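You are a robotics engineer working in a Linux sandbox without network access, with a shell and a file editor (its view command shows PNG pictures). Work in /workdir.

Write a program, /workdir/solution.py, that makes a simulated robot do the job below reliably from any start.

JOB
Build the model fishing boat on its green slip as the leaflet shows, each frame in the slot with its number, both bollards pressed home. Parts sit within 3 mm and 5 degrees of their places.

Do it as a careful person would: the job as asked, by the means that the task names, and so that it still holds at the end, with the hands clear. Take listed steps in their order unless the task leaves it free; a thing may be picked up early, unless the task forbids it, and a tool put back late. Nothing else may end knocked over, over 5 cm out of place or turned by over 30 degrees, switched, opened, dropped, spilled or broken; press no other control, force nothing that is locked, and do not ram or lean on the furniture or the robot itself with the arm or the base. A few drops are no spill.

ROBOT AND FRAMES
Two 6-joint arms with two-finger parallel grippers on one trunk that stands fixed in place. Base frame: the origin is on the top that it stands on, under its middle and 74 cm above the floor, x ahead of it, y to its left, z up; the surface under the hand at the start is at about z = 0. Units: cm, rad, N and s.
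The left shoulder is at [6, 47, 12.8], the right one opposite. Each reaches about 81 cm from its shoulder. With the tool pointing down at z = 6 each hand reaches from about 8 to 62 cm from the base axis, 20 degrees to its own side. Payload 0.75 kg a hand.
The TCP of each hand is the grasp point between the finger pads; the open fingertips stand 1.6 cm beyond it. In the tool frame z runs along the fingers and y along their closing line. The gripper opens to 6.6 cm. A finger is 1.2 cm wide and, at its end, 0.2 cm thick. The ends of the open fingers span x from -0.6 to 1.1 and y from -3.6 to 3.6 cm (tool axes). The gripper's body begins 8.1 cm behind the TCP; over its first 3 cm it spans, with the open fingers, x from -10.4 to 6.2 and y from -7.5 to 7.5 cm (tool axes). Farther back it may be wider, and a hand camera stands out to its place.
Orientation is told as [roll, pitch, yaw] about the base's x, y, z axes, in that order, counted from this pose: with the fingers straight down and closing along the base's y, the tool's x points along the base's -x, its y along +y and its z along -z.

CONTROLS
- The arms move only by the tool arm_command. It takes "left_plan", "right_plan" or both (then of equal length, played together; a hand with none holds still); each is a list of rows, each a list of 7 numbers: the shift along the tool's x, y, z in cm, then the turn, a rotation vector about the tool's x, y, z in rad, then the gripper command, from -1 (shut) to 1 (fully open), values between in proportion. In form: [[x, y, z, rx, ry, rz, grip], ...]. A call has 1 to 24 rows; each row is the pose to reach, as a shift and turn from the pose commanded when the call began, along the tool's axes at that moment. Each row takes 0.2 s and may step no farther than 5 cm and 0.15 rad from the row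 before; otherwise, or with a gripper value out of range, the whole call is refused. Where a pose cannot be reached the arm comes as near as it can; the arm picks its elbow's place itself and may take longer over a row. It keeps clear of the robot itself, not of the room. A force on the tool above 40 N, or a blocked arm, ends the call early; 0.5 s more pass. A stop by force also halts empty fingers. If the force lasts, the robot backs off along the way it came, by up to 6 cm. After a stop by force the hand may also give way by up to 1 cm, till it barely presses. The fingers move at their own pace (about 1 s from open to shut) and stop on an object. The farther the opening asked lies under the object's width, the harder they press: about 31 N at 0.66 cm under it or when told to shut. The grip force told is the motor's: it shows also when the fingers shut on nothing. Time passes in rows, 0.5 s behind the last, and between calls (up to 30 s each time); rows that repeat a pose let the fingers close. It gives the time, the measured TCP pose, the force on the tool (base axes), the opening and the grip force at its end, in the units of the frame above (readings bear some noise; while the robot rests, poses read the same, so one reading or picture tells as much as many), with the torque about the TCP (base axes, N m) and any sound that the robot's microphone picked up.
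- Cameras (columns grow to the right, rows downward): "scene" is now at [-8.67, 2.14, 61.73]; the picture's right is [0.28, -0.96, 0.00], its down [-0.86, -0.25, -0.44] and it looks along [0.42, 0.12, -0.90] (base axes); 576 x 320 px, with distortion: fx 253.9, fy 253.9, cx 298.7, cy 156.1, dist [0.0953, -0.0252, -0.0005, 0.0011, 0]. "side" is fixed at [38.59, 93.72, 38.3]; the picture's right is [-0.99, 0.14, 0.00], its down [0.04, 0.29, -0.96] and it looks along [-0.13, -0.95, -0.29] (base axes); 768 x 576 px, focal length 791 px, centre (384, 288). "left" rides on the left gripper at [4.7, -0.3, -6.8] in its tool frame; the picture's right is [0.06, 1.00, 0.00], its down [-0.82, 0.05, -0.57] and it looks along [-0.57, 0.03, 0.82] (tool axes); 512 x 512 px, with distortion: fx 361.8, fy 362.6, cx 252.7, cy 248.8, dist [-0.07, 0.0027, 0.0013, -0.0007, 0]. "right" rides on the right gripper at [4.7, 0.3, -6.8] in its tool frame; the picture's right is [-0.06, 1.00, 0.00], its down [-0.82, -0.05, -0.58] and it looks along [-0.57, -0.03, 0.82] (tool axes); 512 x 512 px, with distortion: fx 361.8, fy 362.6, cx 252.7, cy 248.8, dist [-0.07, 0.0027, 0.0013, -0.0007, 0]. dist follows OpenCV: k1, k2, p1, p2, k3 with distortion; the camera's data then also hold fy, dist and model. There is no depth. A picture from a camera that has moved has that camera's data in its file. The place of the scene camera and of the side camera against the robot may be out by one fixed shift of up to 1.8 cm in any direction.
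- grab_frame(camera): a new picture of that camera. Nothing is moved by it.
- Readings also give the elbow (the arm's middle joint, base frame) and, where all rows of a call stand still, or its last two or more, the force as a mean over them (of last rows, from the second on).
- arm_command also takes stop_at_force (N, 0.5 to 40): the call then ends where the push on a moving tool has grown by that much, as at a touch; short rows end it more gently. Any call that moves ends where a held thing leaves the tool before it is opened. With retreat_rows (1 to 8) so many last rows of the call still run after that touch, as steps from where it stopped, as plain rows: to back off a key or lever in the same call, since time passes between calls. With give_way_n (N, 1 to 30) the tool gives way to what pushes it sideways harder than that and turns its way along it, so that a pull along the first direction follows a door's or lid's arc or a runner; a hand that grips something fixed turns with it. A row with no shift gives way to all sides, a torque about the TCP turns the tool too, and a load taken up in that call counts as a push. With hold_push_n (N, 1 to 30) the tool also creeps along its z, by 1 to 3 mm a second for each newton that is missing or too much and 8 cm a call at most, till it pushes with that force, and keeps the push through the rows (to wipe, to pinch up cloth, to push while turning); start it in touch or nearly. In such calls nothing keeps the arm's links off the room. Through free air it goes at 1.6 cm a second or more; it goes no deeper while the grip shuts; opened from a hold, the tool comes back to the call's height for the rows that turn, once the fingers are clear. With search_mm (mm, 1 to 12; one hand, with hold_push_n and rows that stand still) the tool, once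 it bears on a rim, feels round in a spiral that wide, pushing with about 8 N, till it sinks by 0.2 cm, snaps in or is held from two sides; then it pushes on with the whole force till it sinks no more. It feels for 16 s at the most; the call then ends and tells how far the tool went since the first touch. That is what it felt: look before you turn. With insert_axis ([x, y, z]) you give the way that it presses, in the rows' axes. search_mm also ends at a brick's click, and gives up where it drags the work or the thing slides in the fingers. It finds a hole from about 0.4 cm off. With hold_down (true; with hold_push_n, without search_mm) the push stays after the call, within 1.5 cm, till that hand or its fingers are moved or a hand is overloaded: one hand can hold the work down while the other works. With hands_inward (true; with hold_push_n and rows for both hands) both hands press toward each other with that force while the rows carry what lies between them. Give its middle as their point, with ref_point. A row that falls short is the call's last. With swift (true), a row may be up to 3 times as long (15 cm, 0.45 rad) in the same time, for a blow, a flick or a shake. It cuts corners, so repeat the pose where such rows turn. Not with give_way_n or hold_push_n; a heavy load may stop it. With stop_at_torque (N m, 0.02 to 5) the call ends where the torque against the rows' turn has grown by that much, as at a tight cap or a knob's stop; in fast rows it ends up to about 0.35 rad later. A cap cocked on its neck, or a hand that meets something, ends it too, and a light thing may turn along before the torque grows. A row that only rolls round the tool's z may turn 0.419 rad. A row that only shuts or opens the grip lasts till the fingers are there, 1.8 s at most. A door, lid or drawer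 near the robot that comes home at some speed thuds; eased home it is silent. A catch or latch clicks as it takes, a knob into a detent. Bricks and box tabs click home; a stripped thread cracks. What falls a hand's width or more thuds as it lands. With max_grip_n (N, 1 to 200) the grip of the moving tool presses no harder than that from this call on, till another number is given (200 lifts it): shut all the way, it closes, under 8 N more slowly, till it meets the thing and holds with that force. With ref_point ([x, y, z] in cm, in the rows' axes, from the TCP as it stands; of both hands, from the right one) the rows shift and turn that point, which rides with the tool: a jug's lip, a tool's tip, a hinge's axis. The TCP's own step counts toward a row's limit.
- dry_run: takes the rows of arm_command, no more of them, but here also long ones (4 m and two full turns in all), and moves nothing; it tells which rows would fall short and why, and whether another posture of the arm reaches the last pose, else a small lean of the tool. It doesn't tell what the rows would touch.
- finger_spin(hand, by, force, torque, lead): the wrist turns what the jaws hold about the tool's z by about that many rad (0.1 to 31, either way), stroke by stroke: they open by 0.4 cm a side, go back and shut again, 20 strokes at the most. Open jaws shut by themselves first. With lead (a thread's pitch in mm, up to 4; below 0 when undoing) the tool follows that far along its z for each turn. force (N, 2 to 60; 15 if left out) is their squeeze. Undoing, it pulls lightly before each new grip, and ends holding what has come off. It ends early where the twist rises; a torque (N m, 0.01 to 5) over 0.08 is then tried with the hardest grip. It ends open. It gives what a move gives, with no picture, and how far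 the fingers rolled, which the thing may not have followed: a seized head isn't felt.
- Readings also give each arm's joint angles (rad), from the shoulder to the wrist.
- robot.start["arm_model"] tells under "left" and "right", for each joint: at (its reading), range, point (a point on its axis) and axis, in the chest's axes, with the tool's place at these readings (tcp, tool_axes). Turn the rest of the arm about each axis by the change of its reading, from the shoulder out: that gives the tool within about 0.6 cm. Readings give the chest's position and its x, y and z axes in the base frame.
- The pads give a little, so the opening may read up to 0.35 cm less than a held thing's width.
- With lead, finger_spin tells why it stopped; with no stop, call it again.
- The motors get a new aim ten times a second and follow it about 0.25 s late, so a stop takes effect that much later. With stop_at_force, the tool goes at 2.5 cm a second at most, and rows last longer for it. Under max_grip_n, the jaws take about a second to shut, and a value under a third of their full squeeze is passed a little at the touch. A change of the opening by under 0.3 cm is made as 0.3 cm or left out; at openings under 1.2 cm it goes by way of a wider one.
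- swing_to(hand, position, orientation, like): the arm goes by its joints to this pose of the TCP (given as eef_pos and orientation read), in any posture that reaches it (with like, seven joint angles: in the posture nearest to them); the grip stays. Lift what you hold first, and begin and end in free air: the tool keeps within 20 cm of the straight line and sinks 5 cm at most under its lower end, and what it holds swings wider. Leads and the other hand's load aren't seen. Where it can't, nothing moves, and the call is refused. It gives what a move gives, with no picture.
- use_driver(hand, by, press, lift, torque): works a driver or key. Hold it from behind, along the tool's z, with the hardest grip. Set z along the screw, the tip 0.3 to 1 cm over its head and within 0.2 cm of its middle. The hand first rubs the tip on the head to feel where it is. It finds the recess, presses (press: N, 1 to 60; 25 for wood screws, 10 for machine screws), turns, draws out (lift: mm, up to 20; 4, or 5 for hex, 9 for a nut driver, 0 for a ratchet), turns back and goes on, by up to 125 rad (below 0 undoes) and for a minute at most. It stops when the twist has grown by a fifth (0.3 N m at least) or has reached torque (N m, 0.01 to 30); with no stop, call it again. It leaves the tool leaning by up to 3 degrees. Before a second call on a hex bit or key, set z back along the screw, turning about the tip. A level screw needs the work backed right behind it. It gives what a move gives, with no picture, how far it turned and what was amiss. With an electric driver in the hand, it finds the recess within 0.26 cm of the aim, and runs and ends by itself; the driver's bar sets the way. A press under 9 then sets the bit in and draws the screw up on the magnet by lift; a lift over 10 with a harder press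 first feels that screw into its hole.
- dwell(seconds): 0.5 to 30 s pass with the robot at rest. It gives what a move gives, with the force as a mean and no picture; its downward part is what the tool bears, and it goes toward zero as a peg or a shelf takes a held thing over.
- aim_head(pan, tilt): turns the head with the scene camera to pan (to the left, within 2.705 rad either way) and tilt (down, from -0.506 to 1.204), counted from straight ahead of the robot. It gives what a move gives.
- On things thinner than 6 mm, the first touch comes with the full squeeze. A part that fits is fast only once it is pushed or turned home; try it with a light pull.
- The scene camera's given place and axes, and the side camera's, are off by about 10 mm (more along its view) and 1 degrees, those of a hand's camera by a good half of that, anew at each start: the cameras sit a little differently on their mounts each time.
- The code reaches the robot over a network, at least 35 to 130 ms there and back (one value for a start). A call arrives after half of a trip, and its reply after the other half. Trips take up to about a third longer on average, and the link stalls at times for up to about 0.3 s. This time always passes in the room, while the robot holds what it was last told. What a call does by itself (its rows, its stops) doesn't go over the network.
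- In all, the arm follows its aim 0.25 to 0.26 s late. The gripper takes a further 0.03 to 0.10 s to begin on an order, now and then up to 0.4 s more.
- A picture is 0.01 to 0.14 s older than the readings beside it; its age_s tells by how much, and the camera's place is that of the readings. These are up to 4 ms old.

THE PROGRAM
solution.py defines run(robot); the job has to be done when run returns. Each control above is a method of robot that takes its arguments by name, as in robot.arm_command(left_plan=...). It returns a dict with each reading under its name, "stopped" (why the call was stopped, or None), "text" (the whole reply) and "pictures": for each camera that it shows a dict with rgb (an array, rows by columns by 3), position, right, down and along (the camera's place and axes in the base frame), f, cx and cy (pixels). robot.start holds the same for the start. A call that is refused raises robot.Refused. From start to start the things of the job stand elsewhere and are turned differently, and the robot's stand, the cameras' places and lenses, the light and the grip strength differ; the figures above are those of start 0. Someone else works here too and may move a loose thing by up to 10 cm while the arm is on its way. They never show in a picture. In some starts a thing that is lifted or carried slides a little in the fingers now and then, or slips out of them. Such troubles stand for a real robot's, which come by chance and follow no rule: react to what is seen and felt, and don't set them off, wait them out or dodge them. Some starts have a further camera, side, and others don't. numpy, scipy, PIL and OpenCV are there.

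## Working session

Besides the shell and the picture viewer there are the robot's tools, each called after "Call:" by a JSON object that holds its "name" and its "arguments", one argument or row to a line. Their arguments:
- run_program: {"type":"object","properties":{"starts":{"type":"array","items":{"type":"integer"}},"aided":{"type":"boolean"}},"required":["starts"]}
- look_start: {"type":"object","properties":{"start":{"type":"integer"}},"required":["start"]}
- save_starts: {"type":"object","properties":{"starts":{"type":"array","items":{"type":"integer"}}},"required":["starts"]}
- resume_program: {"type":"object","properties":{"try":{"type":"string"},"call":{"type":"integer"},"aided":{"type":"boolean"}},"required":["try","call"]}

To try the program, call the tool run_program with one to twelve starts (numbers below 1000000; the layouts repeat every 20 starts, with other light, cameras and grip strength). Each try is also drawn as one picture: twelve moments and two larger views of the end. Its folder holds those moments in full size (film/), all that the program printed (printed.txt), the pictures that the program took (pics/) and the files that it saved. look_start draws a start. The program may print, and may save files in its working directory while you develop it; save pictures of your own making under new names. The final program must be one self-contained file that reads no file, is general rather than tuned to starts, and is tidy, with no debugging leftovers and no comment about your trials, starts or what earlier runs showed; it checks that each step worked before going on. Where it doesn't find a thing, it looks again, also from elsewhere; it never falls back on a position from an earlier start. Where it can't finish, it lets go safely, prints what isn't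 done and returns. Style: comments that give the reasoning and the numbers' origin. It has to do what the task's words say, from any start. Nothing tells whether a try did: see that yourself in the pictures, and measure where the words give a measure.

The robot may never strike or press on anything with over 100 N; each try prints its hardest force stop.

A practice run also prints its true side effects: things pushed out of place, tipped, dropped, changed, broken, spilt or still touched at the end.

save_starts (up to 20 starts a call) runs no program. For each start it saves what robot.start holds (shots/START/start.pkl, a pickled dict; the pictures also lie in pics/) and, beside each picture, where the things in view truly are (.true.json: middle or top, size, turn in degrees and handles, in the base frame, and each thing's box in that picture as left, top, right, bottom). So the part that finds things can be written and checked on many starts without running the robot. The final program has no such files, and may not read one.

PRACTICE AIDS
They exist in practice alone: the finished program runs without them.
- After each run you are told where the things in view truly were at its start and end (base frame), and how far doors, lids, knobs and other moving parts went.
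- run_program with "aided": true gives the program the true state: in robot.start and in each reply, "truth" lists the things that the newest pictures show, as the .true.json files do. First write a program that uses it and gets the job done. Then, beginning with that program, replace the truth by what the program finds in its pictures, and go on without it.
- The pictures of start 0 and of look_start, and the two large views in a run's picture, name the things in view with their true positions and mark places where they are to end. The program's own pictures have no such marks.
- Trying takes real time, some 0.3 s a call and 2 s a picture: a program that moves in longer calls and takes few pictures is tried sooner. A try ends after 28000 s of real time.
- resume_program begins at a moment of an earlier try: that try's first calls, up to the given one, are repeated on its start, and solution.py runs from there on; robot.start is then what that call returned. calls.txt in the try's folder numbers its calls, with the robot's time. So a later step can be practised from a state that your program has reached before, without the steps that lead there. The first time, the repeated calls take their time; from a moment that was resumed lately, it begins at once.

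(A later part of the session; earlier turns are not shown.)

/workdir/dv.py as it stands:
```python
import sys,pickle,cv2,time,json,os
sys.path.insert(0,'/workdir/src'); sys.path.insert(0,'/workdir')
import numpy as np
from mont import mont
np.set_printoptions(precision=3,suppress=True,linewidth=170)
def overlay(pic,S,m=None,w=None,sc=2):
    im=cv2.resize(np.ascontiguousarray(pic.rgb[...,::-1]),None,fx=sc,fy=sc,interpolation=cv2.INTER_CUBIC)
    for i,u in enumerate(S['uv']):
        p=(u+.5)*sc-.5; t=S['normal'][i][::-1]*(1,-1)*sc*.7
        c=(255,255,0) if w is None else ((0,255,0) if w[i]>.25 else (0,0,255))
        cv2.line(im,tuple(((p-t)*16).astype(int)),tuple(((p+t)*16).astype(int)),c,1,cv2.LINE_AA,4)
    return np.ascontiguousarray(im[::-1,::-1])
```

```bash
cd /workdir && cat src/find.py src/room.py src/arm.py src/grasp.py
```

```text
from belief import *

# ---- Finding parts that may lie anywhere ----

CELL, SPAN, WAYS = 0.2, 24, 16        # the ground's grid (cm), its half width, and the number of edge directions
LEVEL = 0.5                           # edges are taken to lie at a multiple of this height


def kind(name):
    return name.rstrip(' 123456').split()[-1]


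def is_round(name):
    return kind(name) in ('funnel', 'bollard', 'mast')


def resting(name):
    """The poses in which a part can lie on level ground at the origin, but for a turn about the vertical."""
    ups = dict(keel=(EX, -EX), frame=(EY,), stringer=(EZ,), deck=(EZ, -EZ), wheelhouse=(EZ, -EZ, EX, EY), hatch=(EZ, -EZ),
               roof=(EZ, -EZ), funnel=(EZ, -EZ, EX), bollard=((1, 0, 0.12), -EZ), mast=(EX,))[kind(name)]
    mesh, places = MESHES[name], []
    for up in ups:
        R = axes(up, EX if up[1] else EY).T
        places.append(pose(-np.r_[(R @ mesh.centre)[:2], (mesh.V @ R[2]).min()], R))
    return places


class Ground:
    """A picture laid flat on the ground, in which parts are sought by their outlines as seen from above."""

    def __init__(self, belief, picture, hand):
        self.belief, self.picture, self.hand = belief, picture, hand
        self.camera = camera = belief.camera(hand)
        sight = camera[:3, :3] @ (0, -0.15, 1)
        centre = camera[:3, 3] - sight * camera[2, 3] / min(sight[2], -0.5)
        self.xy = centre[:2] + np.stack(np.meshgrid(*[np.arange(-SPAN, SPAN, CELL)] * 2, indexing='ij'), -1)
        self.floor = np.zeros(self.xy.shape[:2])
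        for (x, y), size, top in FLATS:
            self.floor[(np.abs(self.xy - (x, y)) < np.array(size) / 2).all(-1)] = top
        # Whatever is known to be there, other than the table and the board, hides the ground.
        view = View(picture, camera, belief.bodies(hand))
        pixels = np.stack(np.meshgrid(*(np.arange(2, n, 4) for n in picture.size)), -1)
        face = view.cast(picture.rays(pixels))[0][1].reshape(pixels.shape[:2])
        bare = np.isin(view.tri_owner[face], [k for k, name in enumerate(view.names) if name in ('table', 'board')])
        self.bare = cv2.resize(cv2.erode(np.uint8(bare & (face >= 0)), np.ones((2, 2))), picture.size.tolist())
        self.steps, self.maps = {}, {}

    def edges(self, level, way, expect):
        """How much each cell looks like an edge at this height, facing this way, with this step in colour."""
        if level not in self.steps:
            Q = apply(inv(self.camera), np.dstack([self.xy, self.floor + level * LEVEL]))
            uv = self.picture.project(Q).astype(np.float32)
            flat = cv2.GaussianBlur(cv2.remap(self.picture.blurred(2), uv, None, cv2.INTER_LINEAR), (0, 0), 0.7)
            seen = cv2.erode(cv2.remap(self.bare, uv, None, cv2.INTER_NEAREST), np.ones((3, 3))) > 0
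            self.steps[level] = 3 * np.array(np.gradient(flat, axis=(0, 1))), seen
        if (level, way, expect) not in self.maps:
            (dx, dy), seen = self.steps[level]
            c, s = np.float32([np.cos(way * 2 * np.pi / WAYS), np.sin(way * 2 * np.pi / WAYS)])
            want = np.float32(expect)
            across, along = likeness(c * dx + s * dy, want, False), np.abs((c * dy - s * dx) @ THIRD)
            score = (across / (across + along + 0.1 + 0.4 * np.linalg.norm(want))).astype(np.float32)
            self.maps[level, way, expect] = np.where(seen, score, np.float32(0.15))
        return self.maps[level, way, expect]

    def outline(self, name, rest):
        """Points on a resting part's edges as seen from straight above, their directions and steps in colour."""
        mesh = MESHES[name]
        view = View(self.picture, pose((0, 0, 20 + 2 * mesh.radius), rot(EX * np.pi)),
                    [(name, mesh, rest), ('ground', box_mesh((200, 200, 1), 'board'), pose((0, 0, -0.5)))])
        S = view.sample(2, owners=[0])
        contrast = np.linalg.norm(S['expect'], axis=1)
        S = pick(S, contrast > min(0.4 * contrast.max(), 0.1))
        S = pick(S, slice(None, None, len(S['P']) // 60 + 1))
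        # An edge is the same from either side, so all are taken from light to dark.
        sense = np.where(S['expect'].sum(1) > 0, -1, 1)[:, None]
        normal = S['normal'] * sense
        return S['P'], np.arctan2(-normal[:, 1], normal[:, 0]), list(map(tuple, (S['expect'] * sense * 4).round() / 4))

    def guesses(self, name, count=3):
        """The poses at which a part's outline fits best, best first, each with its score."""
        found, n = [], len(self.xy)
        for rest in resting(name):
            P, facing, expect = self.outline(name, rest)
            radius = np.linalg.norm(P[:, :2], axis=1).max()
            pad = int(radius / CELL) + 2
            upright = abs(rest[2, 2]) > 0.9
            whole = 0.01 if upright and is_round(name) else np.pi if upright and name not in ('keel', 'deck') else 2 * np.pi
            levels = np.round(P[:, 2] / LEVEL).astype(int)
            best, turn = np.zeros((n, n), np.float32), np.zeros((n, n))
            for yaw in np.arange(0, whole, min(1.5 * CELL / radius, 0.2)):
                total = np.full((n + 2 * pad, n + 2 * pad), 0.15 * len(P), np.float32)
                cells = pad - np.round(P @ rot(EZ * yaw)[:2].T / CELL).astype(int)
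                ways = np.round((facing + yaw) * WAYS / (2 * np.pi)).astype(int) % WAYS
                for (i, j), *key in zip(cells, levels, ways, expect):
                    total[i:i + n, j:j + n] += self.edges(*key) - 0.15
                total = total[pad:-pad, pad:-pad] / len(P)
                turn[total > best] = yaw
                best = np.maximum(best, total)
            for _ in range(count):
                i, j = np.unravel_index(best.argmax(), best.shape)
                found.append((best[i, j], pose((*self.xy[i, j], self.floor[i, j]), rot(EZ * turn[i, j])) @ rest))
                best[max(i - 6, 0):i + 7, max(j - 6, 0):j + 7] = 0
        return sorted(found, key=lambda guess: -guess[0])[:count]
from functools import lru_cache
from scipy.spatial import cKDTree
from find import *

# ---- Keeping clear ----
# The things in the room are clouds of points, the moving arm and its load are balls.

FINE, COARSE = 0.25, 0.9
TIP = np.array([0.29, 0, 1.6])                       # the middle of the fingertips' ends, in the tool's frame
WIDEST = 6.6
LEVER = np.array([45, 45, 35, 15, 20, 10])           # about how far (cm) a radian of each joint moves the hand

# The leaflet at its nearest, and (in the base frame) the head's post and an arm's foot.
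LEAFLET = Mesh().prism([(27.3, 0), (43, 29), (50, 0)], 1, -24, 24, 'unknown').done()
POST = Mesh().turned(0, 0, [(7, 0), (7, 9), (3.5, 13), (3.5, 60)], 'robot').done()
FOOT = Mesh().turned(0, 0, [(10.5, 0), (10.5, 2), (7.5, 2.5), (7.5, 16)], 'robot').done()


@lru_cache(maxsize=None)
def cloud(mesh, spacing):
    """Points about this far apart all over a mesh."""
    rows = []
    for corners in mesh.V[mesh.F]:
        k = np.linalg.norm(corners - np.roll(corners, 1, 0), axis=1).argmax()
        a, b, c = corners[k - 1], corners[k], corners[k - 2]
        base = np.linalg.norm(b - a)
        for t in np.linspace(0, 1, int(np.linalg.norm(np.cross(b - a, c - a)) / base / spacing) + 2):
            s = np.linspace(0, 1, int(base * (1 - t) / spacing) + 2)[:, None]
            rows.append((a + (b - a) * s) * (1 - t) + c * t)
    P = np.concatenate(rows)
    return P[np.unique(np.round(P / spacing), axis=0, return_index=True)[1]]


def finger_balls():
    """Balls (x, y, z, radius) that fill the finger on the tool's +y side, with the gripper shut."""
    corners = MESHES['finger +'].V[:-8].reshape(-1, 4, 3)[::-1]
    balls, z = [], 1.5
    while z > -7:
        back, front, inner, outer = (np.interp(z, corners[:, 0, 2], corners[:, k, axis])
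                                     for k, axis in ((0, 0), (1, 0), (0, 1), (2, 1)))
        r = max((outer - inner) / 2, 0.1)
        balls += [(x, (inner + outer) / 2, z, 1.1 * r) for x in np.linspace(back + 0.8 * r, front - 0.8 * r, 4)]
        z -= max(1.4 * r, 0.3)
    return np.array(balls)


def arm_balls():
    """For each link, balls that fill its boxes, with 0.5 cm to spare because those are known only roughly."""
    balls = {}
    for link, middle, size, pitch in ARM_BOXES[:-1]:
        count = np.round(np.array(size) / min(size)).astype(int)
        cells = (np.indices(count).reshape(3, -1).T + 0.5) / count - 0.5
        centres = apply(pose(middle, rot(EY * pitch)), cells * size)
        balls.setdefault(link, []).append(np.insert(centres, 3, 0.43 * np.linalg.norm(size / count) + 0.5, axis=1))
    return {link: np.concatenate(rows) for link, rows in balls.items()}


FINGER_BALLS, ARM_BALLS = finger_balls(), arm_balls()


def jaw_balls(opening):
    one = FINGER_BALLS + (0, opening / 2, 0, 0)
    return np.vstack([one, one * (1, -1, 1, 1)])


def gap(tree, centres, radii, cap):
    """The least gap, up to cap, between a cloud or the table and each of many sets of balls."""
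    d = tree.query(centres, eps=0.05, distance_upper_bound=cap + radii.max())[0]
    return (np.minimum(d, centres[..., 2]) - radii).min(-1).clip(max=cap)


def between(a, b, step=1.0):
    """Joint angles from a to b, so close that the hand moves about one step (cm) from each to the next."""
    return np.linspace(a, b, int(np.linalg.norm((b - a) * LEVER) / step) + 2)


class Room:
    """What one arm has to keep clear of: the board, the given parts, the robot's stand and perhaps the other arm."""

    def __init__(self, belief, hand, parts, partner=()):
        """parts are pairs of a name and a pose, partner pairs of the other arm's joint angles and its opening."""
        self.hand, self.stand, self.rng = hand, belief.value['stand'], belief.rng
        small = [(MESHES['board'], np.eye(4))] + [(MESHES[name], T) for name, T in parts]
        large = [(LEAFLET, np.eye(4)), (POST, self.stand)]
        large += [(FOOT, self.stand @ pose(SHOULDER[h] * (1, 1, 0))) for h in HANDS]
        for q, opening in partner:
            frames = self.stand @ np.array(links(other(hand), q))
            small += [(MESHES['finger ' + side], frames[6] @ pose((0, y * opening, 0))) for side, y in zip('+-', (0.5, -0.5))]
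            large += [(mesh, frames[link] @ T) for link, mesh, T in ARM_MESHES]
        self.fine, self.coarse = (
            cKDTree(np.concatenate([apply(T, cloud(mesh, spacing)) for mesh, T in small]
                                   + [apply(T, cloud(mesh, COARSE)) for mesh, T in large]), 32, False, False, False)
            for spacing in (FINE, COARSE))

    def clearance(self, q, opening, load=None, cap=0.8):
        """How far (cm, up to cap) the arm is from everything at each row of joint angles.

        load is a held part's name and its pose in the tool's frame."""
        frames = [self.stand @ T for T in links(self.hand, q)]
        centres = [apply(frames[link], balls[:, :3]) for link, balls in ARM_BALLS.items()]
        radii = [balls[:, 3] for balls in ARM_BALLS.values()]
        least = gap(self.coarse, np.concatenate(centres, -2), np.concatenate(radii), cap)
        # A wrist that is bent far brings the hand's body against the forearm, which is 3.5 cm in radius.
        outer = ARM_BALLS[6][np.hypot(*ARM_BALLS[6].T[:2]) > 5]
        body = apply(inv(frames[3]) @ frames[6], outer[:, :3])
        body[..., 2] = body[..., 2].clip(0)
        least = np.minimum(least, 3 * (np.linalg.norm(body, axis=-1) - outer[:, 3] - 3.5).min(-1))
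        balls = jaw_balls(opening)
        if load:
            balls = np.vstack([balls, np.insert(apply(load[1], cloud(MESHES[load[0]], COARSE)), 3, 0.2, axis=1)])
        todo = least > 0
        tree = self.fine if cap < 1 else self.coarse
        least[todo] = np.minimum(least[todo], gap(tree, apply(frames[6][todo], balls[:, :3]), balls[:, 3], cap))
        return least

    def route(self, a, b, opening, load=None, margin=2.0):
        """Corners of a way from a to b in joint space, or None. Two trees grow from the ends till they meet.

        The moving arm trails and sags by about 1 cm, hence the margin; near a tight end it may be less."""
        ends = np.array([a, b])
        tight, least_slack = self.clearance(ends, opening, load, margin) - 0.3, min(slack(ends).min(), 0.05) - 0.01

        def free(p, q):
            """The points of the straight way from p toward q, up to the first that is too close."""
            way = between(p, q)
            need = (tight + 0.1 * np.linalg.norm((way[:, None] - ends) * LEVER, axis=2)).min(1).clip(max=margin - 0.01)
            bad = np.flatnonzero((self.clearance(way, opening, load, margin) < need) | (slack(way) < least_slack))
            return (way[:max(bad[0] - 1, 1)], False) if len(bad) else (way, True)

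        if free(a, b)[1]:
            return [a, b]
        trees = [[[a]], [[b]]]
        for attempt in range(150):
            mine, theirs = trees[attempt % 2], trees[1 - attempt % 2]
            # Most obstacles are passed by going up and drawing the arm in, so the trees grow that way at first.
            T = fk(self.hand, ends[attempt % 2] + (ends[1 - attempt % 2] - ends[attempt % 2]) * self.rng.random() ** 4
                   * (attempt > 3))
            T[2, 3] += self.rng.uniform(4, 9 + attempt / 3)
            goal = ik(self.hand, T) + self.rng.standard_normal(6) * min(attempt / 100, 0.6)
            goal = goal.clip(LOWEST + 0.05, HIGHEST - 0.05)
            for tree in (mine, theirs):
                branch = min(tree, key=lambda way: np.linalg.norm((way[-1] - goal) * LEVER))
                way, through = free(branch[-1], goal)
                goal = way[-1]
                tree.append(branch + [goal])
            if through:
                corners = trees[0][-1] + trees[1][-1][-2::-1]
                for pull in (1, 0.5, 1, 0.5, 0.25):
                    for k in range(len(corners) - 2, 0, -1):
                        q = corners[k] + pull * ((corners[k - 1] + corners[k + 1]) / 2 - corners[k])
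                        if free(corners[k - 1], q)[1] and free(q, corners[k + 1])[1]:
                            corners[k:k + 1] = [q] * (pull < 1)
                return corners
        return None
from room import *

# ---- Moving the arms ----


class Trouble(Exception):
    """A step did not go as planned."""


class Arm:
    """Drives one arm by its joint angles, since that is where sag and friction act."""

    # From moves in free air (rad): how far each joint hangs under its full load, and trails when it has moved.
    SAG = np.array([0, -0.027, -0.008, -0.012, -0.010, 0])
    DRAG = np.array([0.004, 0.009, 0.006, 0.0025, 0.002, 0.004])

    def __init__(self, robot, belief, hand):
        self.robot, self.belief, self.hand = robot, belief, hand
        self.aim, self.grip, self.trim, self.reply = belief.q[hand], 1.0, np.zeros(6), robot.start

    def note(self, reply):
        self.reply = reply
        for hand in HANDS:
            self.belief.read(hand, joints(reply, hand), reply[hand + '_width'])

    def aims(self, way):
        """The commands that lead the joints from where they are along these true angles."""
        way = np.array(way)
        moves = np.diff(np.vstack([self.belief.angles(self.hand), way]), axis=0)
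        pull, aims = np.zeros(6), []
        for q, move in zip(way, moves):
            pull = (pull + move / 0.004).clip(-1, 1)
            q = q - self.belief.error(self.hand, q)
            aims.append(q + self.SAG * Belief.load(self.hand, q) + self.DRAG * pull + self.trim)
        return aims

    def swing(self, q):
        """Goes to these joint readings by an absolute command, so that the commanded pose is known afterwards."""
        T = fk(self.hand, q)
        turn = Rot.from_matrix(T[:3, :3] @ np.diag([-1.0, 1, -1])).as_euler('xyz')
        self.note(self.robot.swing_to(hand=self.hand, position=T[:3, 3].tolist(), orientation=turn.tolist(),
                                      like=np.insert(q, 2, 0).tolist()))
        self.aim, self.trim = q, np.zeros(6)

    def play(self, aims, **options):
        """Plays one row for each aim."""
        for k in range(0, len(aims), 24):
            T = fk(self.hand, self.aim)
            rows = [difference(T, fk(self.hand, q)).tolist() + [self.grip] for q in aims[k:k + 24]]
            self.note(self.robot.arm_command(**{self.hand + '_plan': rows}, **options))
            self.aim = aims[k + len(rows) - 1]
            q = self.belief.q[self.hand]
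            if self.reply['stopped'] or np.linalg.norm((self.aim - q) * LEVER) > 6:
                self.aim = q
                raise Trouble(f"the {self.hand} arm stopped short: {self.reply['stopped']}")

    def follow(self, way, step):
        """Moves along a close chain of true joint angles, by about step (cm) a row, easing in and out."""
        chain = np.array([self.aim] + self.aims(way))
        T = fk(self.hand, chain)
        length = np.maximum(np.linalg.norm(np.diff(T[:, :3, 3], axis=0), axis=1) / step,
                            np.linalg.norm(rotvec(inv(T[:-1]) @ T[1:]), axis=1) / min(0.05 * step, 0.12))
        length = np.r_[0, np.cumsum(length + 1e-9)]
        count = int(length[-1]) + 3
        pace = np.minimum(np.minimum(np.arange(1, count + 1), np.arange(count, 0, -1)), 2)
        at = np.cumsum(pace) / pace.sum() * length[-1]
        self.play(list(np.column_stack([np.interp(at, length, column) for column in chain.T])))

    def line(self, T):
        """True joint angles along the straight line from where the tool is to T."""
        start = self.belief.tool(self.hand)
        step = difference(start, T)
        count = int(np.linalg.norm(step * (1, 1, 1, 10, 10, 10)) / 0.3) + 1
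        way = self.belief.solve(self.hand, np.array([start @ nudge(step * (k + 1) / count) for k in range(count)]))
        if np.abs(np.diff(np.vstack([self.belief.angles(self.hand), way]), axis=0)).max() > 0.3:
            raise Trouble(f'the {self.hand} arm cannot go straight there')
        return way

    def slide(self, T, step=0.6, learn=True):
        """A straight move. In free air, what it misses by goes into the next command."""
        way = self.line(T)
        moved = np.abs(way[-1] - self.belief.angles(self.hand)) > 0.004
        self.follow(way, step)
        if learn:
            self.trim += (0.6 * np.where(moved, 1, 0.5) * (way[-1] - self.belief.angles(self.hand))).clip(-0.006, 0.006)

    def jaws(self, opening):
        self.grip = float(np.clip(2 * opening / WIDEST - 1, -1, 1))
        self.play([self.aim])

    def shut(self, force):
        self.grip = -1.0
        self.play([self.aim], max_grip_n=force)
        self.play([self.aim] * 2)
from scipy.spatial.distance import cdist
from arm import *

# ---- Where the parts go, and how they can be held ----

FRAMES = [f'frame {n}' for n in SLOT_Y]
DECK_TOP = (0, 0, DECK_THICK)
# Each part in the leaflet's order: what it sits on, its place there, and at what heights above that it has to slip in.
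# A frame's own slot goes over the keel first, and halfway down it enters the keel's slot.
JOINTS = {'keel': ('board', (0, 0, BLOCK_TOP + 0.2), (1.6,)),
          **{f'frame {n}': ('keel', (0, y, KEEL_HEIGHT - FRAME_HEIGHT), (5.2, 2.6)) for n, y in SLOT_Y.items()},
          'stringer 1': ('keel', (-NOTCH_X, 2.2, KEEL_HEIGHT - 0.82), (0.82,)),
          'stringer 2': ('keel', (NOTCH_X, 2.2, KEEL_HEIGHT - 0.82), (0.82,)),
          'deck': ('keel', (0, 0, KEEL_HEIGHT), (1.35,)),
          'wheelhouse': ('deck', (0, PLINTH_Y, DECK_THICK), (0.7,)),
          'hatch': ('deck', (0, COAMING_Y, 0.9), (0.8,)),
          'funnel': ('deck', (0, PEG_Y, DECK_THICK), (1.3,)),
          'roof': ('wheelhouse', (0, 0, 3.4), (0.8,)),
          **{f'bollard {n}': ('deck', (0, y, 0.51), (0.69,)) for n, y in enumerate(PAD_Y, 1)},
          **{name: ('deck', (0, y, DECK_THICK), (1.4,)) for name, y in SOCKET_Y.items()}}
AROUND = np.arange(24) * np.pi / 12


def turns(name):
    """The turns about its upright that leave a part the same."""
    angles = AROUND if is_round(name) else (0,) if name in ('keel', 'deck') else (0, np.pi)
    return np.array([pose(R=rot(EZ * angle)) for angle in angles])


def pinches(name):
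    """Where a part can be pinched: the point, the closing line, the width, how far the tips go past it, a cost."""
    if name == 'keel':
        return [((0, y, 3.9), EX, 0.5, 0, abs(y) / 4) for y in (-4.4, 0, 4.4)]
    if kind(name) == 'frame':
        return [((x, 0, 3.8), EY, 0.5, 0, 0) for x in (-1.4, 1.4)]
    if kind(name) == 'stringer':
        return [((0, y, 0.3), EX, 0.8, 0, abs(y) / 4) for y in (-2.2, 0, 2.2)]
    if name == 'deck':
        return [((0, COAMING_Y, 1.0), EY, 4.39, 0, 0)]
    if name == 'wheelhouse':
        return [((0, 0, 2.6), EX, 4.8, 0, 0)]
    if name == 'roof':
        return [((0, 0, 1.0), EX, 5.4, 0.4, 0)]
    if name == 'hatch':
        return [((0, 0, 1.0), EX, 4.4, 0.4, 0), ((0, 0, 1.0), EY, 4.8, 0.4, 0)]
    height, width, depth = {'funnel': (3.8, 1.95, 0.6), 'bollard': (1.4, 1.06, 0.1), 'mast': (5.5, 0.78, 0.7)}[kind(name)]
    return [((0, 0, height), rot(EZ * angle) @ EX, width, depth, 0) for angle in AROUND[:12]]


BACK = pose((0, 0, -3.0))           # the fingers come in along their length from this far
SPARE = 1.2                         # and are open this much wider than the part


@lru_cache(maxsize=None)
def grasps(name):
    """All ways to hold a part: the tool's poses in its frame, the widths and the costs."""
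    rows = []
    tree = cKDTree(cloud(MESHES[name], FINE))
    for point, closing, width, depth, cost in pinches(name):
        across = np.cross(closing, EX) if abs(closing[2]) > 0.5 else -EZ
        R = [axes(rot(closing * angle) @ across, sense * closing) for angle in AROUND for sense in (1, -1)]
        G = np.array([pose(point + r @ (EZ * depth - TIP), r) for r in R])
        balls = np.vstack([jaw_balls(width + 0.5), jaw_balls(width + 0.5) - (0, 0, 1.5, 0), ARM_BALLS[6]])
        clear = (tree.query(apply(G, balls[:, :3]), distance_upper_bound=4)[0] - balls[:, 3]).min(1) > 0
        rows += [(g, width, cost) for g in G[clear]]
    return tuple(np.array(column) for column in zip(*rows))


def ease(belief, room, tools, widths, rise):
    """A cost for each of many poses in which the tool takes or leaves a part; infinite where it cannot.

    The open fingers must come in from behind, and the shut ones must be able to go up by rise."""
    hand = room.hand
    q = belief.solve(hand, np.stack([tools, tools @ BACK, pose(rise) @ tools, tools @ pose(BACK[:3, 3] / 2)], 1))
    free = slack(q - belief.value[hand + ' offset']).min(1)
    cost = np.full(len(tools), np.inf)
    for width in np.unique(widths):
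        k = np.flatnonzero((widths == width) & (free > 0.04) & (np.ptp(q, axis=1).max(1) < 0.7))
        if len(k):
            room_left = room.clearance(q[k], min(width + SPARE, WIDEST)).min(1)
            cost[k] = np.where(room_left > 0.1, 0.15 / room_left.clip(0.1) + 0.1 / free[k], np.inf)
    return cost + 0.5 * np.arccos(-tools[:, 2, 2].clip(-1, 1)) ** 2


def hand_balls(opening):
    return np.vstack([jaw_balls(opening), ARM_BALLS[6], ARM_BALLS[4] - (0, 0, HAND, 0)])


def crowding(giver, width, takers, widths):
    """A cost for each of many second hands on a part that one hand holds; infinite where they come too close."""
    mine = hand_balls(width + SPARE)
    centres = apply(giver, mine[:, :3])
    apart = np.zeros(len(takers))
    for k, (G, other_width) in enumerate(zip(takers, widths)):
        theirs = hand_balls(other_width + SPARE)
        apart[k] = (cdist(centres, apply(G, theirs[:, :3])) - mine[:, 3:] - theirs[:, 3]).min()
    # The arms come from opposite sides, so the tools should make a wide angle.
    return np.where(apart > 0.8, 1 / apart.clip(0.8) + 2 * (takers[:, :3, 2] @ giver[:3, 2]).clip(0), np.inf)
```

```bash
cd /workdir && cat src/job.py src/dev.py mock.py
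```

```text
from grasp import *

# ---- The job ----

REST = np.array([0.0, -0.45, 1.75, 0.0, 1.6, 0.0])       # hand in front of its shoulder, high up, fingers down


# From a part's middle to the farthest place where it meets its seat.
REACH = dict(keel=(0, 8.8, 0), frame=(0.5, 0, 0), stringer=(0, 8.8, 0), deck=(0, 16, 0), wheelhouse=(2, 2.6, 0),
             hatch=(1.6, 1.8, 0), roof=(2, 2.6, 0), funnel=(0, 0, 0), bollard=(0, 0, 0), mast=(0, 0, 0))


def find_slip(picture):
    """The robot's base in the board's frame, from the green slip in a picture of the scene camera; or None."""
    step = 0.4
    x, y = np.meshgrid(np.arange(5, 60, step), np.arange(-50, 50, step), indexing='ij')
    Q = apply(inv(picture.told), np.stack([x, y, np.full_like(x, 2.87)], -1))
    red, green, blue = cv2.remap(picture.blurred(2), picture.project(Q).astype(np.float32), None, cv2.INTER_LINEAR).T
    mask = ((green > red + 0.03) & (green > blue + 0.02)).T.astype(np.uint8)
    count, labels, stats, _ = cv2.connectedComponentsWithStats(cv2.morphologyEx(mask, cv2.MORPH_CLOSE, np.ones((5, 5))))
    for k in 1 + np.argsort(-stats[1:, cv2.CC_STAT_AREA])[:3]:
        centre, size, angle = cv2.minAreaRect(np.float32([x[labels == k], y[labels == k]]).T)
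        if abs(max(size) - 36) < 4 and abs(min(size) - 9.5) < 3:
            yaw = np.radians(angle + 90 * (size[0] > size[1]))
            return inv(pose((*centre, 0), rot(EZ * ((yaw + np.pi / 2) % np.pi - np.pi / 2))))
    return None


class Builder:
    def __init__(self, robot):
        self.robot = robot
        self.belief = Belief(np.eye(4), robot.start)
        self.arms = {hand: Arm(robot, self.belief, hand) for hand in HANDS}
        self.lens = {hand: Picture(robot.start['pictures'][hand]) for hand in HANDS}

    def look(self, hand):
        self.lens[hand] = Picture(self.robot.grab_frame(camera=hand)['pictures'][hand])
        return self.belief.see(self.lens[hand], hand)

    def room(self, hand, without=(), partner=None):
        """What this hand has to keep clear of; partner are the other arm's joint angles, if not the present ones."""
        b = self.belief
        parts = [(name, b.pose(name)) for name, holder in b.holder.items() if holder != hand and name not in without]
        partner = [b.angles(other(hand))] if partner is None else partner
        return Room(b, hand, parts, [(q, b.width[other(hand)]) for q in partner])

    def load(self, hand):
        name = self.belief.held(hand)
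        return name and (name, self.belief.value[name])

    def travel(self, hand, q):
        b = self.belief
        corners = self.room(hand).route(b.angles(hand), q, b.width[hand], self.load(hand))
        if corners is None:
            raise Trouble(f'the {hand} arm has no free way')
        way = np.concatenate([between(a, c, 0.5)[1:] for a, c in zip(corners, corners[1:])])
        self.arms[hand].follow(way, 2.0 if b.held(hand) else 3.0)

    def vantages(self, hand, points, distances, dips, partner=None):
        """Joint angles, clear of everything, that aim the camera from some random side at one of the points each."""
        b, rng, n = self.belief, self.belief.rng, len(points)
        turn, dip = rng.uniform(-np.pi, np.pi, n), np.radians(rng.uniform(*dips, n))
        sight = np.column_stack([np.cos(turn) * np.cos(dip), np.sin(turn) * np.cos(dip), -np.sin(dip)])
        cameras = np.tile(np.eye(4), (n, 1, 1))
        cameras[:, :3, 3] = points - sight * rng.uniform(*distances, (n, 1))
        # Any roll will do. The picture's upper half is free of the fingers, so the point is put a little above the middle.
        facing = Rot.from_euler('ZYZ', np.column_stack([turn, np.pi / 2 + dip, rng.uniform(-np.pi, np.pi, n)]))
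        cameras[:, :3, :3] = (facing * Rot.from_rotvec(rng.uniform(-0.35, -0.05, (n, 1)) * EX)).as_matrix()
        q = b.solve(hand, cameras @ inv(b.value[hand + ' mount']))
        q = q[slack(q - b.value[hand + ' offset']) > 0.1]
        return q[self.room(hand, partner=partner).clearance(q, WIDEST, self.load(hand), 2.5) > 2.4]

    def viewpoint(self, hand, point, doubt, belief=None, distances=(13, 24), partner=None, count=30):
        """Joint angles from which a picture aimed at a point leaves the least doubt."""
        b, rng = belief or self.belief, self.belief.rng
        q = self.vantages(hand, np.tile(point, (1500, 1)), distances, (8, 70), partner)
        if not len(q):
            raise Trouble(f'the {hand} hand has no place to look from')
        effort = np.linalg.norm((q - b.angles(hand)) * LEVER, axis=1)
        tried = np.argsort(effort * rng.uniform(0.3, 1, len(q)))[:count]
        return q[min(tried, key=lambda k: doubt(b.foresee(self.lens[hand], hand, q[k])) * (1 + effort[k] / 300))]

    def begin(self):
        b = self.belief
        for arm in self.arms.values():
            arm.swing(REST)
        self.robot.aim_head(pan=0, tilt=1.05)
        b.value['stand'] = find_slip(Picture(self.robot.grab_frame(camera='scene')['pictures']['scene']))
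        for name, T in racked().items():
            b.place(name, T, (0.1, 0.1, 0.01), 0.015)

    def seat(self, name):
        """Where a part belongs, given where the part that carries it lies."""
        mate, place, _ = JOINTS[name]
        return self.belief.pose(mate) @ pose(place)

    def blur(self, name, against):
        """A measure (cm) of how uncertain a part is against another body, as a function of a belief."""
        weights = np.r_[1, 1, 0.5, np.full(3, MESHES[name].radius / 2)]
        return lambda belief: np.linalg.norm(belief.doubt(name, against) * weights)

    def inspect(self, hand, name, against='board', **options):
        point = apply(self.belief.pose(name), MESHES[name].centre)
        self.travel(hand, self.viewpoint(hand, point, self.blur(name, against), **options))
        return self.look(hand)

    def survey(self):
        for hand, name, far in (('left', 'deck', 30), ('left', 'frame 4', 20), ('left', 'keel', 20), ('left', 'stringer 1', 16),
                                ('right', 'deck', 30), ('right', 'tall mast', 20), ('right', 'keel', 20)):
            self.inspect(hand, name, distances=(far, far + 6))
            if name == 'stringer 1':
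                self.travel(hand, REST)

    def overlook(self, hands, cells, odds):
        """Looks down on as much as can be of the likely places; their odds fall where it has looked."""
        b, options = self.belief, []

        def covered(camera):
            sight = cells - camera[:3, 3]
            return sight @ camera[:3, :3] @ unit((0, -0.25, 1)) > 0.91 * np.linalg.norm(sight, axis=1)

        for hand in hands:
            points = cells[b.rng.choice(len(cells), 3000, p=odds ** 2 / (odds ** 2).sum())]
            q = self.vantages(hand, points, (30, 36), (62, 90))
            for angles in q[:200]:
                camera = b.value['stand'] @ fk(hand, angles) @ b.value[hand + ' mount']
                effort = np.linalg.norm((angles - b.angles(hand)) * LEVER)
                options.append((odds[covered(camera)].sum() / (1 + effort / 300), hand, angles))
        _, hand, q = max(options, key=lambda option: option[0])
        self.travel(hand, q)
        self.look(hand)
        odds[covered(b.camera(hand))] *= 0.15
        return hand

    # Choosing hands and grasps

    def rise(self, name):
        """How far a part must go straight up to be clear of a rack or of its seat."""
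        return EZ * (JOINTS[name][2][0] + 1.6)

    def costs(self, hand, name, places, G, widths, rise):
        """For each of these places of a part and each of these grasps, the cost of taking or leaving it so."""
        tools = (np.array(places)[:, None] @ G).reshape(-1, 4, 4)
        cost = ease(self.belief, self.room(hand, [name], []), tools, np.tile(widths, len(places)), rise)
        return cost.reshape(len(places), len(G))

    def plan(self, name):
        """The hand and grasp with which a part is best taken next, from where it lies or from the other hand."""
        b = self.belief
        G, widths, extra = grasps(name)
        put = {hand: self.costs(hand, name, self.seat(name) @ turns(name), G, widths, self.rise(name)).min(0) + extra
               for hand in HANDS}

        def passing(hand, giver, width):
            cost, k = put[other(hand)].copy(), np.isfinite(put[other(hand)])
            cost[k] += 3 + crowding(giver, width, G[k], widths[k])
            return cost

        hand = b.holder[name]
        if hand in HANDS:
            totals = {other(hand): passing(hand, inv(b.value[name]), b.width[hand])}
        else:
            take = {hand: self.costs(hand, name, [b.pose(name)], G, widths, EZ * 3.5)[0] for hand in HANDS}
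            totals = {hand: take[hand] + put[hand] for hand in HANDS}
            if min(total.min() for total in totals.values()) > 6:
                for hand in HANDS:
                    for k in np.argsort(take[hand])[:min(np.isfinite(take[hand]).sum(), 30)]:
                        totals[hand][k] = take[hand][k] + min(put[hand][k], passing(hand, G[k], widths[k]).min())
        hand = min(totals, key=lambda hand: totals[hand].min())
        k = totals[hand].argmin()
        if not np.isfinite(totals[hand][k]):
            raise Trouble('no grasp leads to its place')
        print('plan', name, hand, totals[hand][k].round(2), 'put', put[hand][k].round(2), apply(G[k], TIP).round(1), G[k][:3, 2].round(2), G[k][:3, 0].round(2))
        return hand, G[k], widths[k]

    def rest(self, hand):
        if np.linalg.norm((self.belief.q[hand] - REST) * LEVER) > 5:
            self.travel(hand, REST)

    # Taking

    def take(self, hand, name, G, width):
        b, arm = self.belief, self.arms[hand]
        giver = b.holder[name] if b.holder[name] in HANDS else None
        tools = np.array([b.pose(name) @ G @ pose((0, 0, z)) for z in (-3, -1.5, 0)])
        room = self.room(hand, [name], None if giver else [])
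        opening = next((w for w in width + np.array([2.6, 1.9]) if room.clearance(b.solve(hand, tools), w).min() > 0.4), width + SPARE)
        if not giver:
            self.rest(other(hand))
        arm.jaws(min(opening, WIDEST))
        self.travel(hand, b.solve(hand, tools[0]))
        self.look(hand)
        arm.slide(b.pose(name) @ G @ pose((0, 0, -1.2)))
        self.look(hand)
        arm.slide(b.pose(name) @ G)
        print('at grasp', self.fmt(difference(b.pose(name) @ G, b.tool(hand))))
        b.hand_over(name, hand)
        arm.shut(25)
        print('width', b.width[hand], arm.reply[hand + '_finger_force'])
        # The fingers bring the part to their middle.
        b.loosen(name, (0.05, 0.15, 0.05), (0.03, 0.02, 0.03), b.tool(hand) @ pose(TIP))
        if giver:
            self.arms[giver].jaws(b.width[giver] + SPARE)
            self.arms[giver].slide(b.tool(giver) @ pose((0, 0, -4)), 1.0)
        else:
            arm.slide(pose(EZ * 3.5) @ b.tool(hand), 0.8)
        self.look(hand)
        print('in hand', self.fmt(difference(G, inv(b.value[name]))))

    def offer(self, hand, name, G):
        """Holds a part where the other hand can take it by the grasp G."""
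        b, rng = self.belief, self.belief.rng
        n = 6000
        places = np.tile(np.eye(4), (n, 1, 1))
        places[:, :3, :3] = Rot.random(n, random_state=rng).as_matrix()
        places[:, :3, 3] = rng.uniform((-3, -14, 18), (14, 14, 26), (n, 3))
        tools = {hand: places @ inv(b.value[name]), other(hand): places @ G}
        q = {h: b.solve(h, tools[h]) for h in HANDS}
        back = b.solve(other(hand), tools[other(hand)] @ BACK)
        cost = sum(0.3 / slack(x).clip(1e-3) + 0.15 * (x[:, 3] ** 2 + 0.3 * x[:, 5] ** 2) for x in (*q.values(), back))
        for k in np.argsort(cost)[:12]:
            mine = self.room(hand, partner=[]).clearance(q[hand][k:k + 1], b.width[hand], self.load(hand), 3)
            theirs = self.room(other(hand), [name], [q[hand][k]]).clearance(np.array([q[other(hand)][k], back[k]]), 2.0)
            if cost[k] < 15 and mine.min() > 2.9 and theirs.min() > 0.5:
                self.rest(other(hand))
                return self.travel(hand, q[hand][k])
        raise Trouble('the hands cannot meet')

    # Putting

    def best_seat(self, hand, name):
        """The turn of its seat in which a held part is best put down, or None if this grasp cannot do it."""
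        b = self.belief
        cost = self.costs(hand, name, self.seat(name) @ turns(name), inv(b.value[name])[None],
                          np.array([b.width[hand] - 0.3]), self.rise(name))[:, 0]
        return turns(name)[cost.argmin()] if np.isfinite(cost.min()) else None

    def sway(self, name, belief):
        """How uncertain (cm) the places where a part meets its seat are, mainly sideways."""
        ends = apply(belief.pose(name), np.outer((1, -1), REACH[kind(name)]))
        return max(np.linalg.norm(belief.doubt(name, JOINTS[name][0], end) * (1, 1, 0.3, 1, 1, 0)) for end in ends)

    def watch(self, eye, name, way, tries=3):
        """The free hand looks at a part in the other's fingers till its place against its seat is sure."""
        b, hand = self.belief, other(eye)
        self.arms[eye].jaws(WIDEST)
        for _ in range(tries):
            # A view that can tell the part's place all by itself is wanted, since the part may slip later on.
            later = b.copy()
            later.loosen(name, 0.05, 0.01)
            point = apply(b.pose(name), (0, 0, -0.8))
            self.travel(eye, self.viewpoint(eye, point, lambda seen: self.sway(name, seen), later, partner=way))
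            self.look(eye)
            print('  sway %.2f' % (10 * self.sway(name, b)))
            if self.sway(name, b) < 0.05:
                break

    def put(self, hand, name, turn):
        b, arm, eye = self.belief, self.arms[hand], other(hand)
        mate, _, rims = JOINTS[name]
        ends = np.outer((1, -1), REACH[kind(name)])

        def tool(height):
            return self.seat(name) @ turn @ pose((0, 0, height)) @ inv(b.value[name])

        def off():
            """How far the ends of the part are beside their places, and the heights of the lower and the higher."""
            d = apply(inv(self.seat(name) @ turn) @ b.pose(name), ends) - ends
            print('      off', (d * 10).round(1).tolist(), arm.reply[hand + '_contact_force'])
            return np.linalg.norm(d[:, :2], axis=1).max(), d[:, 2].min(), d[:, 2].max()

        def press(height):
            arm.slide(tool(height), 0.3, False)
            b.loosen(name, 0.03, 0.01, b.tool(hand) @ pose(TIP))
            self.look(eye)
            return off()[2]

        way = b.solve(hand, np.array([tool(rims[0] + 1.6), tool(0), tool(0) @ BACK]))
        if self.room(eye, [name], way).clearance(b.angles(eye)[None], WIDEST, None, 3)[0] < 2.9:
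            self.rest(eye)
        self.travel(hand, way[0])
        self.look(hand)
        self.watch(eye, name, way)
        for rim in rims:
            for peck in range(14):
                arm.slide(tool(rim + 0.4), 0.3)
                if peck == 0:
                    self.look(eye)
                if off()[0] < 0.1 + 0.01 * peck and press(rim - 0.55) < rim - 0.25:
                    break
                arm.slide(tool(rim + 1.2), 0.3, False)
            else:
                raise Trouble('it does not go in')
        if press(-0.3) > 0.25:
            raise Trouble('it does not go down')
        arm.slide(b.tool(hand), learn=False)
        b.hand_over(name, mate)
        arm.jaws(min(b.width[hand] + SPARE, WIDEST))
        b.loosen(name, 0.05, 0.015)
        arm.slide(b.tool(hand) @ BACK, 1.0)
        self.look(eye)
        self.look(hand)
        print('seated', name, self.fmt(difference(self.seat(name) @ turn, b.pose(name))), b.doubt(name, mate).round(3))

    def fmt(self, d):
        return '%s mm %s deg' % ((np.array(d[:3]) * 10).round(1), np.degrees(d[3:]).round(1))

    def fit(self, name):
        b = self.belief
        while True:
            hand = b.holder[name] if b.holder[name] in HANDS else None
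            turn = hand and self.best_seat(hand, name)
            if turn is not None:
                return self.put(hand, name, turn)
            taker, G, width = self.plan(name)
            if hand:
                self.offer(hand, name, G)
            self.take(taker, name, G, width)
import os
os.environ['OMP_NUM_THREADS']='1'; os.environ['OPENBLAS_NUM_THREADS']='1'
import sys,pickle,time
sys.path.insert(0,'/workdir/src'); sys.path.insert(0,'/workdir')
from job import *
from dv import overlay
import arm as _arm
def _setstate(b,st):
    b.__dict__.update(st); b.holder={k:v or 'board' for k,v in b.holder.items()}
Belief.__setstate__=_setstate
class Spy:
    """counts calls, so that a run can be resumed"""
    def __init__(s,robot): s._r=robot; s.n=0; s.start=robot.start; s.Refused=robot.Refused
    def __getattr__(s,k):
        f=getattr(s._r,k)
        def g(**kw):
            s.n+=1; return f(**kw)
        return g
class Dev(Builder):
    def __init__(s,robot):
        super().__init__(Spy(robot)); s.k=0; s.tag=''; os.makedirs('o',exist_ok=True)
    def look(s,hand):
        b=s.belief; before=b.copy(); data=s.robot.grab_frame(camera=hand)['pictures'][hand]; s.lens[hand]=Picture(data)
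        sup=b.see(s.lens[hand],hand)
        im=overlay(s.lens[hand],*b.seen); cv2.putText(im,f'{s.k} {hand} {s.tag}',(8,28),0,.9,(0,255,255),2); cv2.imwrite(f'o/{s.k:03d}.jpg',im)
        if hasattr(before,'seen'): del before.seen
        pickle.dump((dict(data),hand,before),open(f'o/{s.k:03d}.pkl','wb'))
        A=pose([0,0,10]); d=difference(before.camera(hand)@A,b.camera(hand)@A)
        print(f'  [{s.k} {hand[0]} {s.tag}] jump %.1f'%(np.linalg.norm(d[:3])*10),' '.join('%s:%.2f/%d'%(n,x,c) for n,(x,c) in sup.items() if (x<.55 and c>15) or b.holder.get(n) in HANDS))
        s.k+=1; return sup
    def save(s,name):
        r=s.robot
        st={k:v for k,v in s.__dict__.items() if k not in('robot','arms')}
        pickle.dump((st,{h:{k:v for k,v in a.__dict__.items() if k not in('robot','belief')} for h,a in s.arms.items()},r.n),open(f'ck_{name}.pkl','wb')); print('CHECKPOINT',name,'call',r.n)
    @classmethod
    def restore(cls,robot,path):
        s=cls.__new__(cls); st,arms,n=pickle.load(open(path,'rb')); s.__dict__.update(st); s.robot=Spy(robot); s.robot.n=n; s.arms={}
        for h in HANDS:
            a=Arm.__new__(Arm); a.__dict__.update(arms[h]); a.robot=s.robot; a.belief=s.belief; s.arms[h]=a
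        os.makedirs('o',exist_ok=True); return s
def fmt(d): return '%s mm %s deg'%((np.array(d[:3])*10).round(1),np.degrees(d[3:]).round(1))
def show(s,name,views):
    """holds a part up to the other camera; views are (point, direction of sight, distance) in the part's frame"""
    b=s.belief; h=b.holder[name]; e=other(h); s.arms[e].jaws(WIDEST); tag=s.tag; s.tag='show '+name
    for P,v,d in views:
        for up in (EZ,-EZ,EX,EY,-EX,-EY):
            if abs(unit(v)@up)>.9: continue
            C=pose(np.array(P)-unit(v)*d,axes(v,up)); G=C@inv(b.value[e+' mount'])
            if not np.isfinite(crowding(inv(b.value[name]),b.width[h],np.array([G]),[5.4])[0]): continue
            try:
                s.offer(h,name,G); s.travel(e,b.solve(e,b.pose(name)@G)); s.look(e); print('SHOWN',name,s.k-1); break
            except Trouble as x: print('show',x)
    s.tag=tag
VIEWS=dict(frame=[((0,0,2.4),EY,14),((0,0,1.5),(0,-1,.8),13)],stringer=[((0,8,0),(1,0,.1),12),((0,-8,0),(.5,.5,1),12)],deck=[((0,-9,0),(.2,0,1),20),((0,12,0),(1,0,.3),14)],
 wheelhouse=[((0,0,0),(.3,.2,1),13),((0,0,1),(0,1,.05),14)],hatch=[((0,0,0),(.5,.3,1),12),((0,0,.5),(0,1,0),13),((0,0,.5),(1,0,0),13)],roof=[((0,0,0),(.5,.3,1),13),((0,0,.5),(0,1,0),14)],
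 funnel=[((0,0,0),(.3,.2,1),11),((0,0,1),(1,0,0),11)],bollard=[((0,0,.6),(1,0,0),10.5),((0,0,.6),(0,1,0),10.5)],mast=[((0,0,1),(1,0,0),11),((0,0,1),(0,1,0),11)])
class Show(Dev):
    def best_seat(s,hand,name):
        if name not in s.__dict__.setdefault('shown',[]): s.shown.append(name); show(s,name,VIEWS[kind(name)])
        return super().best_seat(hand,name)
"""runs solution.py against a kinematic stand-in, to catch slips in the code and test the planning"""
import os,sys; os.environ['OMP_NUM_THREADS']='1'; os.environ['OPENBLAS_NUM_THREADS']='1'
from dv import *
import dev
from dev import *
class Mock:
    class Refused(Exception): pass
    def __init__(s,k):
        s.start=pickle.load(open(f'/workdir/shots/{k}/start.pkl','rb')); s.T={h:fk(h,joints(s.start,h)) for h in HANDS}; s.w={h:6.6 for h in HANDS}; s.calls=0; s.rows=0
    def reply(s):
        r=dict(s.start); s.calls+=1
        for h in HANDS:
            q=ik(h,s.T[h]); q=q-Arm.SAG*Belief.load(h,q); r[h+'_joint angles']=np.insert(q,2,0); r[h+'_width']=s.w[h]; r[h+'_eef_pos']=fk(h,q)[:3,3]
        return r
    def swing_to(s,hand,position,orientation,like): s.T[hand]=fk(hand,np.delete(like,2)); return s.reply()
    def arm_command(s,**kw):
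        for h in HANDS:
            if h+'_plan' in kw:
                R=np.array(kw[h+'_plan']); assert len(R)<=24; P=np.array([np.eye(4)]+[nudge(r[:6]) for r in R]); D=inv(P[:-1])@P[1:]; s.rows+=len(R)
                assert np.linalg.norm(D[:,:3,3],axis=1).max()<5 and np.linalg.norm(rotvec(D),axis=1).max()<.15
                s.T[h]=s.T[h]@P[-1]; s.w[h]=(R[-1,6]+1)*3.3 if R[-1,6]>-1 else getattr(s,'expect',.4)
        return s.reply()
    def aim_head(s,**kw): return s.reply()
    def dwell(s,**kw): return s.reply()
    def grab_frame(s,camera): return s.start
def look(s,hand):
    b=s.belief; b.cov=b.foresee(s.lens[hand],hand,b.angles(hand)).cov; s.k+=1
    return {n:(1.,100) for n in list(b.holder)+['board']+[f'{h} finger {x}' for h in HANDS for x in '+-']}
Dev.look=look
_take=Dev.take
def take(s,hand,name,G,width):
    s.robot._r.expect=width-.1; return _take(s,hand,name,G,width)
Dev.take=take
_put=Dev.put
def put(s,hand,name,turn):
    _put(s,hand,name,turn); s.belief.value[name]=s.seat(name)@turn
Dev.put=put
_restore=Dev.restore.__func__
def restore(cls,robot,path):
    s=_restore(cls,robot,path)
    for h in HANDS: robot.T[h]=fk(h,s.arms[h].aim); robot.w[h]=s.belief.width[h]
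    return s
Dev.restore=classmethod(restore)
if __name__=='__main__':
    os.makedirs('/tmp/m',exist_ok=True); import runpy; f=runpy.run_path('/workdir/solution.py')['run']; os.chdir('/tmp/m')
    for k in sys.argv[1:]:
        m=Mock(int(k)); t=time.time(); f(m); print('layout',k,'calls',m.calls,'rows',m.rows,'cpu %.0f'%(time.time()-t))
```

```bash
cd /workdir && for k in 0 2 18 11 1; do echo "== $k"; cat runs/017_start$k/printed.txt | grep -v '^ *$' | cut -c1-260 | tail -22; tail -3 runs/017_start$k/calls.txt | cut -c1-300; done; ls runs/017_start0 runs/017_start0/film
```

```text
== 0
  [2 r ] jump 1.6 keel:0.35/26
  [3 r ] jump 0.4 
Traceback (most recent call last):
  File "solution.py", line 8, in run
    for k in range(4): s.overlook(['right'],cells,odds)
                       ~~~~~~~~~~^^^^^^^^^^^^^^^^^^^^^^
  File "/workdir/src/job.py", line 130, in overlook
    self.travel(hand, q)
    ~~~~~~~~~~~^^^^^^^^^
  File "/workdir/src/job.py", line 57, in travel
    self.arms[hand].follow(way, 2.0 if b.held(hand) else 3.0)
    ~~~~~~~~~~~~~~~~~~~~~~^^^^^^^^^^^^^^^^^^^^^^^^^^^^^^^^^^^
  File "/workdir/src/arm.py", line 67, in follow
    self.play(list(np.column_stack([np.interp(at, length, column) for column in chain.T])))
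    ~~~~~~~~~^^^^^^^^^^^^^^^^^^^^^^^^^^^^^^^^^^^^^^^^^^^^^^^^^^^^^^^^^^^^^^^^^^^^^^^^^^^^^^
  File "/workdir/src/arm.py", line 55, in play
    raise Trouble(f"the {self.hand} arm stopped short: {self.reply['stopped']}")
arm.Trouble: the right arm stopped short: stopped in row 11 (right hand): the arm was blocked (forearm on something outside); the commanded pose is now the measured one
11 22.9 s arm_command
12 22.9 s grab_frame
13 26.1 s arm_command
== 2
  [2 r ] jump 1.2 
  [3 r ] jump 0.6 
Traceback (most recent call last):
  File "solution.py", line 8, in run
    for k in range(4): s.overlook(['right'],cells,odds)
                       ~~~~~~~~~~^^^^^^^^^^^^^^^^^^^^^^
  File "/workdir/src/job.py", line 130, in overlook
    self.travel(hand, q)
    ~~~~~~~~~~~^^^^^^^^^
  File "/workdir/src/job.py", line 57, in travel
    self.arms[hand].follow(way, 2.0 if b.held(hand) else 3.0)
    ~~~~~~~~~~~~~~~~~~~~~~^^^^^^^^^^^^^^^^^^^^^^^^^^^^^^^^^^^
  File "/workdir/src/arm.py", line 67, in follow
    self.play(list(np.column_stack([np.interp(at, length, column) for column in chain.T])))
    ~~~~~~~~~^^^^^^^^^^^^^^^^^^^^^^^^^^^^^^^^^^^^^^^^^^^^^^^^^^^^^^^^^^^^^^^^^^^^^^^^^^^^^^
  File "/workdir/src/arm.py", line 55, in play
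    raise Trouble(f"the {self.hand} arm stopped short: {self.reply['stopped']}")
arm.Trouble: the right arm stopped short: stopped in row 7 (right hand): the arm was blocked (forearm on something outside); the commanded pose is now the measured one
11 18.8 s arm_command
12 18.9 s grab_frame
13 21.1 s arm_command
== 18
  [2 r ] jump 3.8 right finger -:0.10/125
  [3 r ] jump 3.1 right finger -:0.05/125
Traceback (most recent call last):
  File "solution.py", line 8, in run
    for k in range(4): s.overlook(['right'],cells,odds)
                       ~~~~~~~~~~^^^^^^^^^^^^^^^^^^^^^^
  File "/workdir/src/job.py", line 130, in overlook
    self.travel(hand, q)
    ~~~~~~~~~~~^^^^^^^^^
  File "/workdir/src/job.py", line 57, in travel
    self.arms[hand].follow(way, 2.0 if b.held(hand) else 3.0)
    ~~~~~~~~~~~~~~~~~~~~~~^^^^^^^^^^^^^^^^^^^^^^^^^^^^^^^^^^^
  File "/workdir/src/arm.py", line 67, in follow
    self.play(list(np.column_stack([np.interp(at, length, column) for column in chain.T])))
    ~~~~~~~~~^^^^^^^^^^^^^^^^^^^^^^^^^^^^^^^^^^^^^^^^^^^^^^^^^^^^^^^^^^^^^^^^^^^^^^^^^^^^^^
  File "/workdir/src/arm.py", line 55, in play
    raise Trouble(f"the {self.hand} arm stopped short: {self.reply['stopped']}")
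arm.Trouble: the right arm stopped short: stopped in row 20 (right hand): the arm was blocked (forearm on something outside); the commanded pose is now the measured one
12 32.3 s arm_command
13 32.5 s grab_frame
14 37.6 s arm_command
== 11
  [2 r ] jump 2.0 keel:0.38/29
  [3 r ] jump 1.0 
Traceback (most recent call last):
  File "solution.py", line 8, in run
    for k in range(4): s.overlook(['right'],cells,odds)
                       ~~~~~~~~~~^^^^^^^^^^^^^^^^^^^^^^
  File "/workdir/src/job.py", line 130, in overlook
    self.travel(hand, q)
    ~~~~~~~~~~~^^^^^^^^^
  File "/workdir/src/job.py", line 57, in travel
    self.arms[hand].follow(way, 2.0 if b.held(hand) else 3.0)
    ~~~~~~~~~~~~~~~~~~~~~~^^^^^^^^^^^^^^^^^^^^^^^^^^^^^^^^^^^
  File "/workdir/src/arm.py", line 67, in follow
    self.play(list(np.column_stack([np.interp(at, length, column) for column in chain.T])))
    ~~~~~~~~~^^^^^^^^^^^^^^^^^^^^^^^^^^^^^^^^^^^^^^^^^^^^^^^^^^^^^^^^^^^^^^^^^^^^^^^^^^^^^^
  File "/workdir/src/arm.py", line 55, in play
    raise Trouble(f"the {self.hand} arm stopped short: {self.reply['stopped']}")
arm.Trouble: the right arm stopped short: None
12 26.4 s arm_command
13 26.4 s grab_frame
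14 28.9 s arm_command
== 1
  [0 r ] jump 20.2 
  [1 r ] jump 3.4 
  [2 r ] jump 1.3 
  [3 r ] jump 0.6 right finger +:0.32/136
  [4 r ] jump 2.0 
  [5 r ] jump 0.3 
0.13035941635160678 31.5134437084198 20:37:26
CHECKPOINT a call 16
14 25.4 s grab_frame
15 30.3 s arm_command
16 30.4 s grab_frame
runs/017_start0:
calls.txt
film
film.png
o
pics
printed.txt
solution.py

runs/017_start0/film:
00_0s.png
01_0s.png
02_5s.png
03_5s.png
04_10s.png
05_10s.png
06_18s.png
07_18s.png
08_26s.png
09_26s.png
10_26s.png
11_26s.png
```

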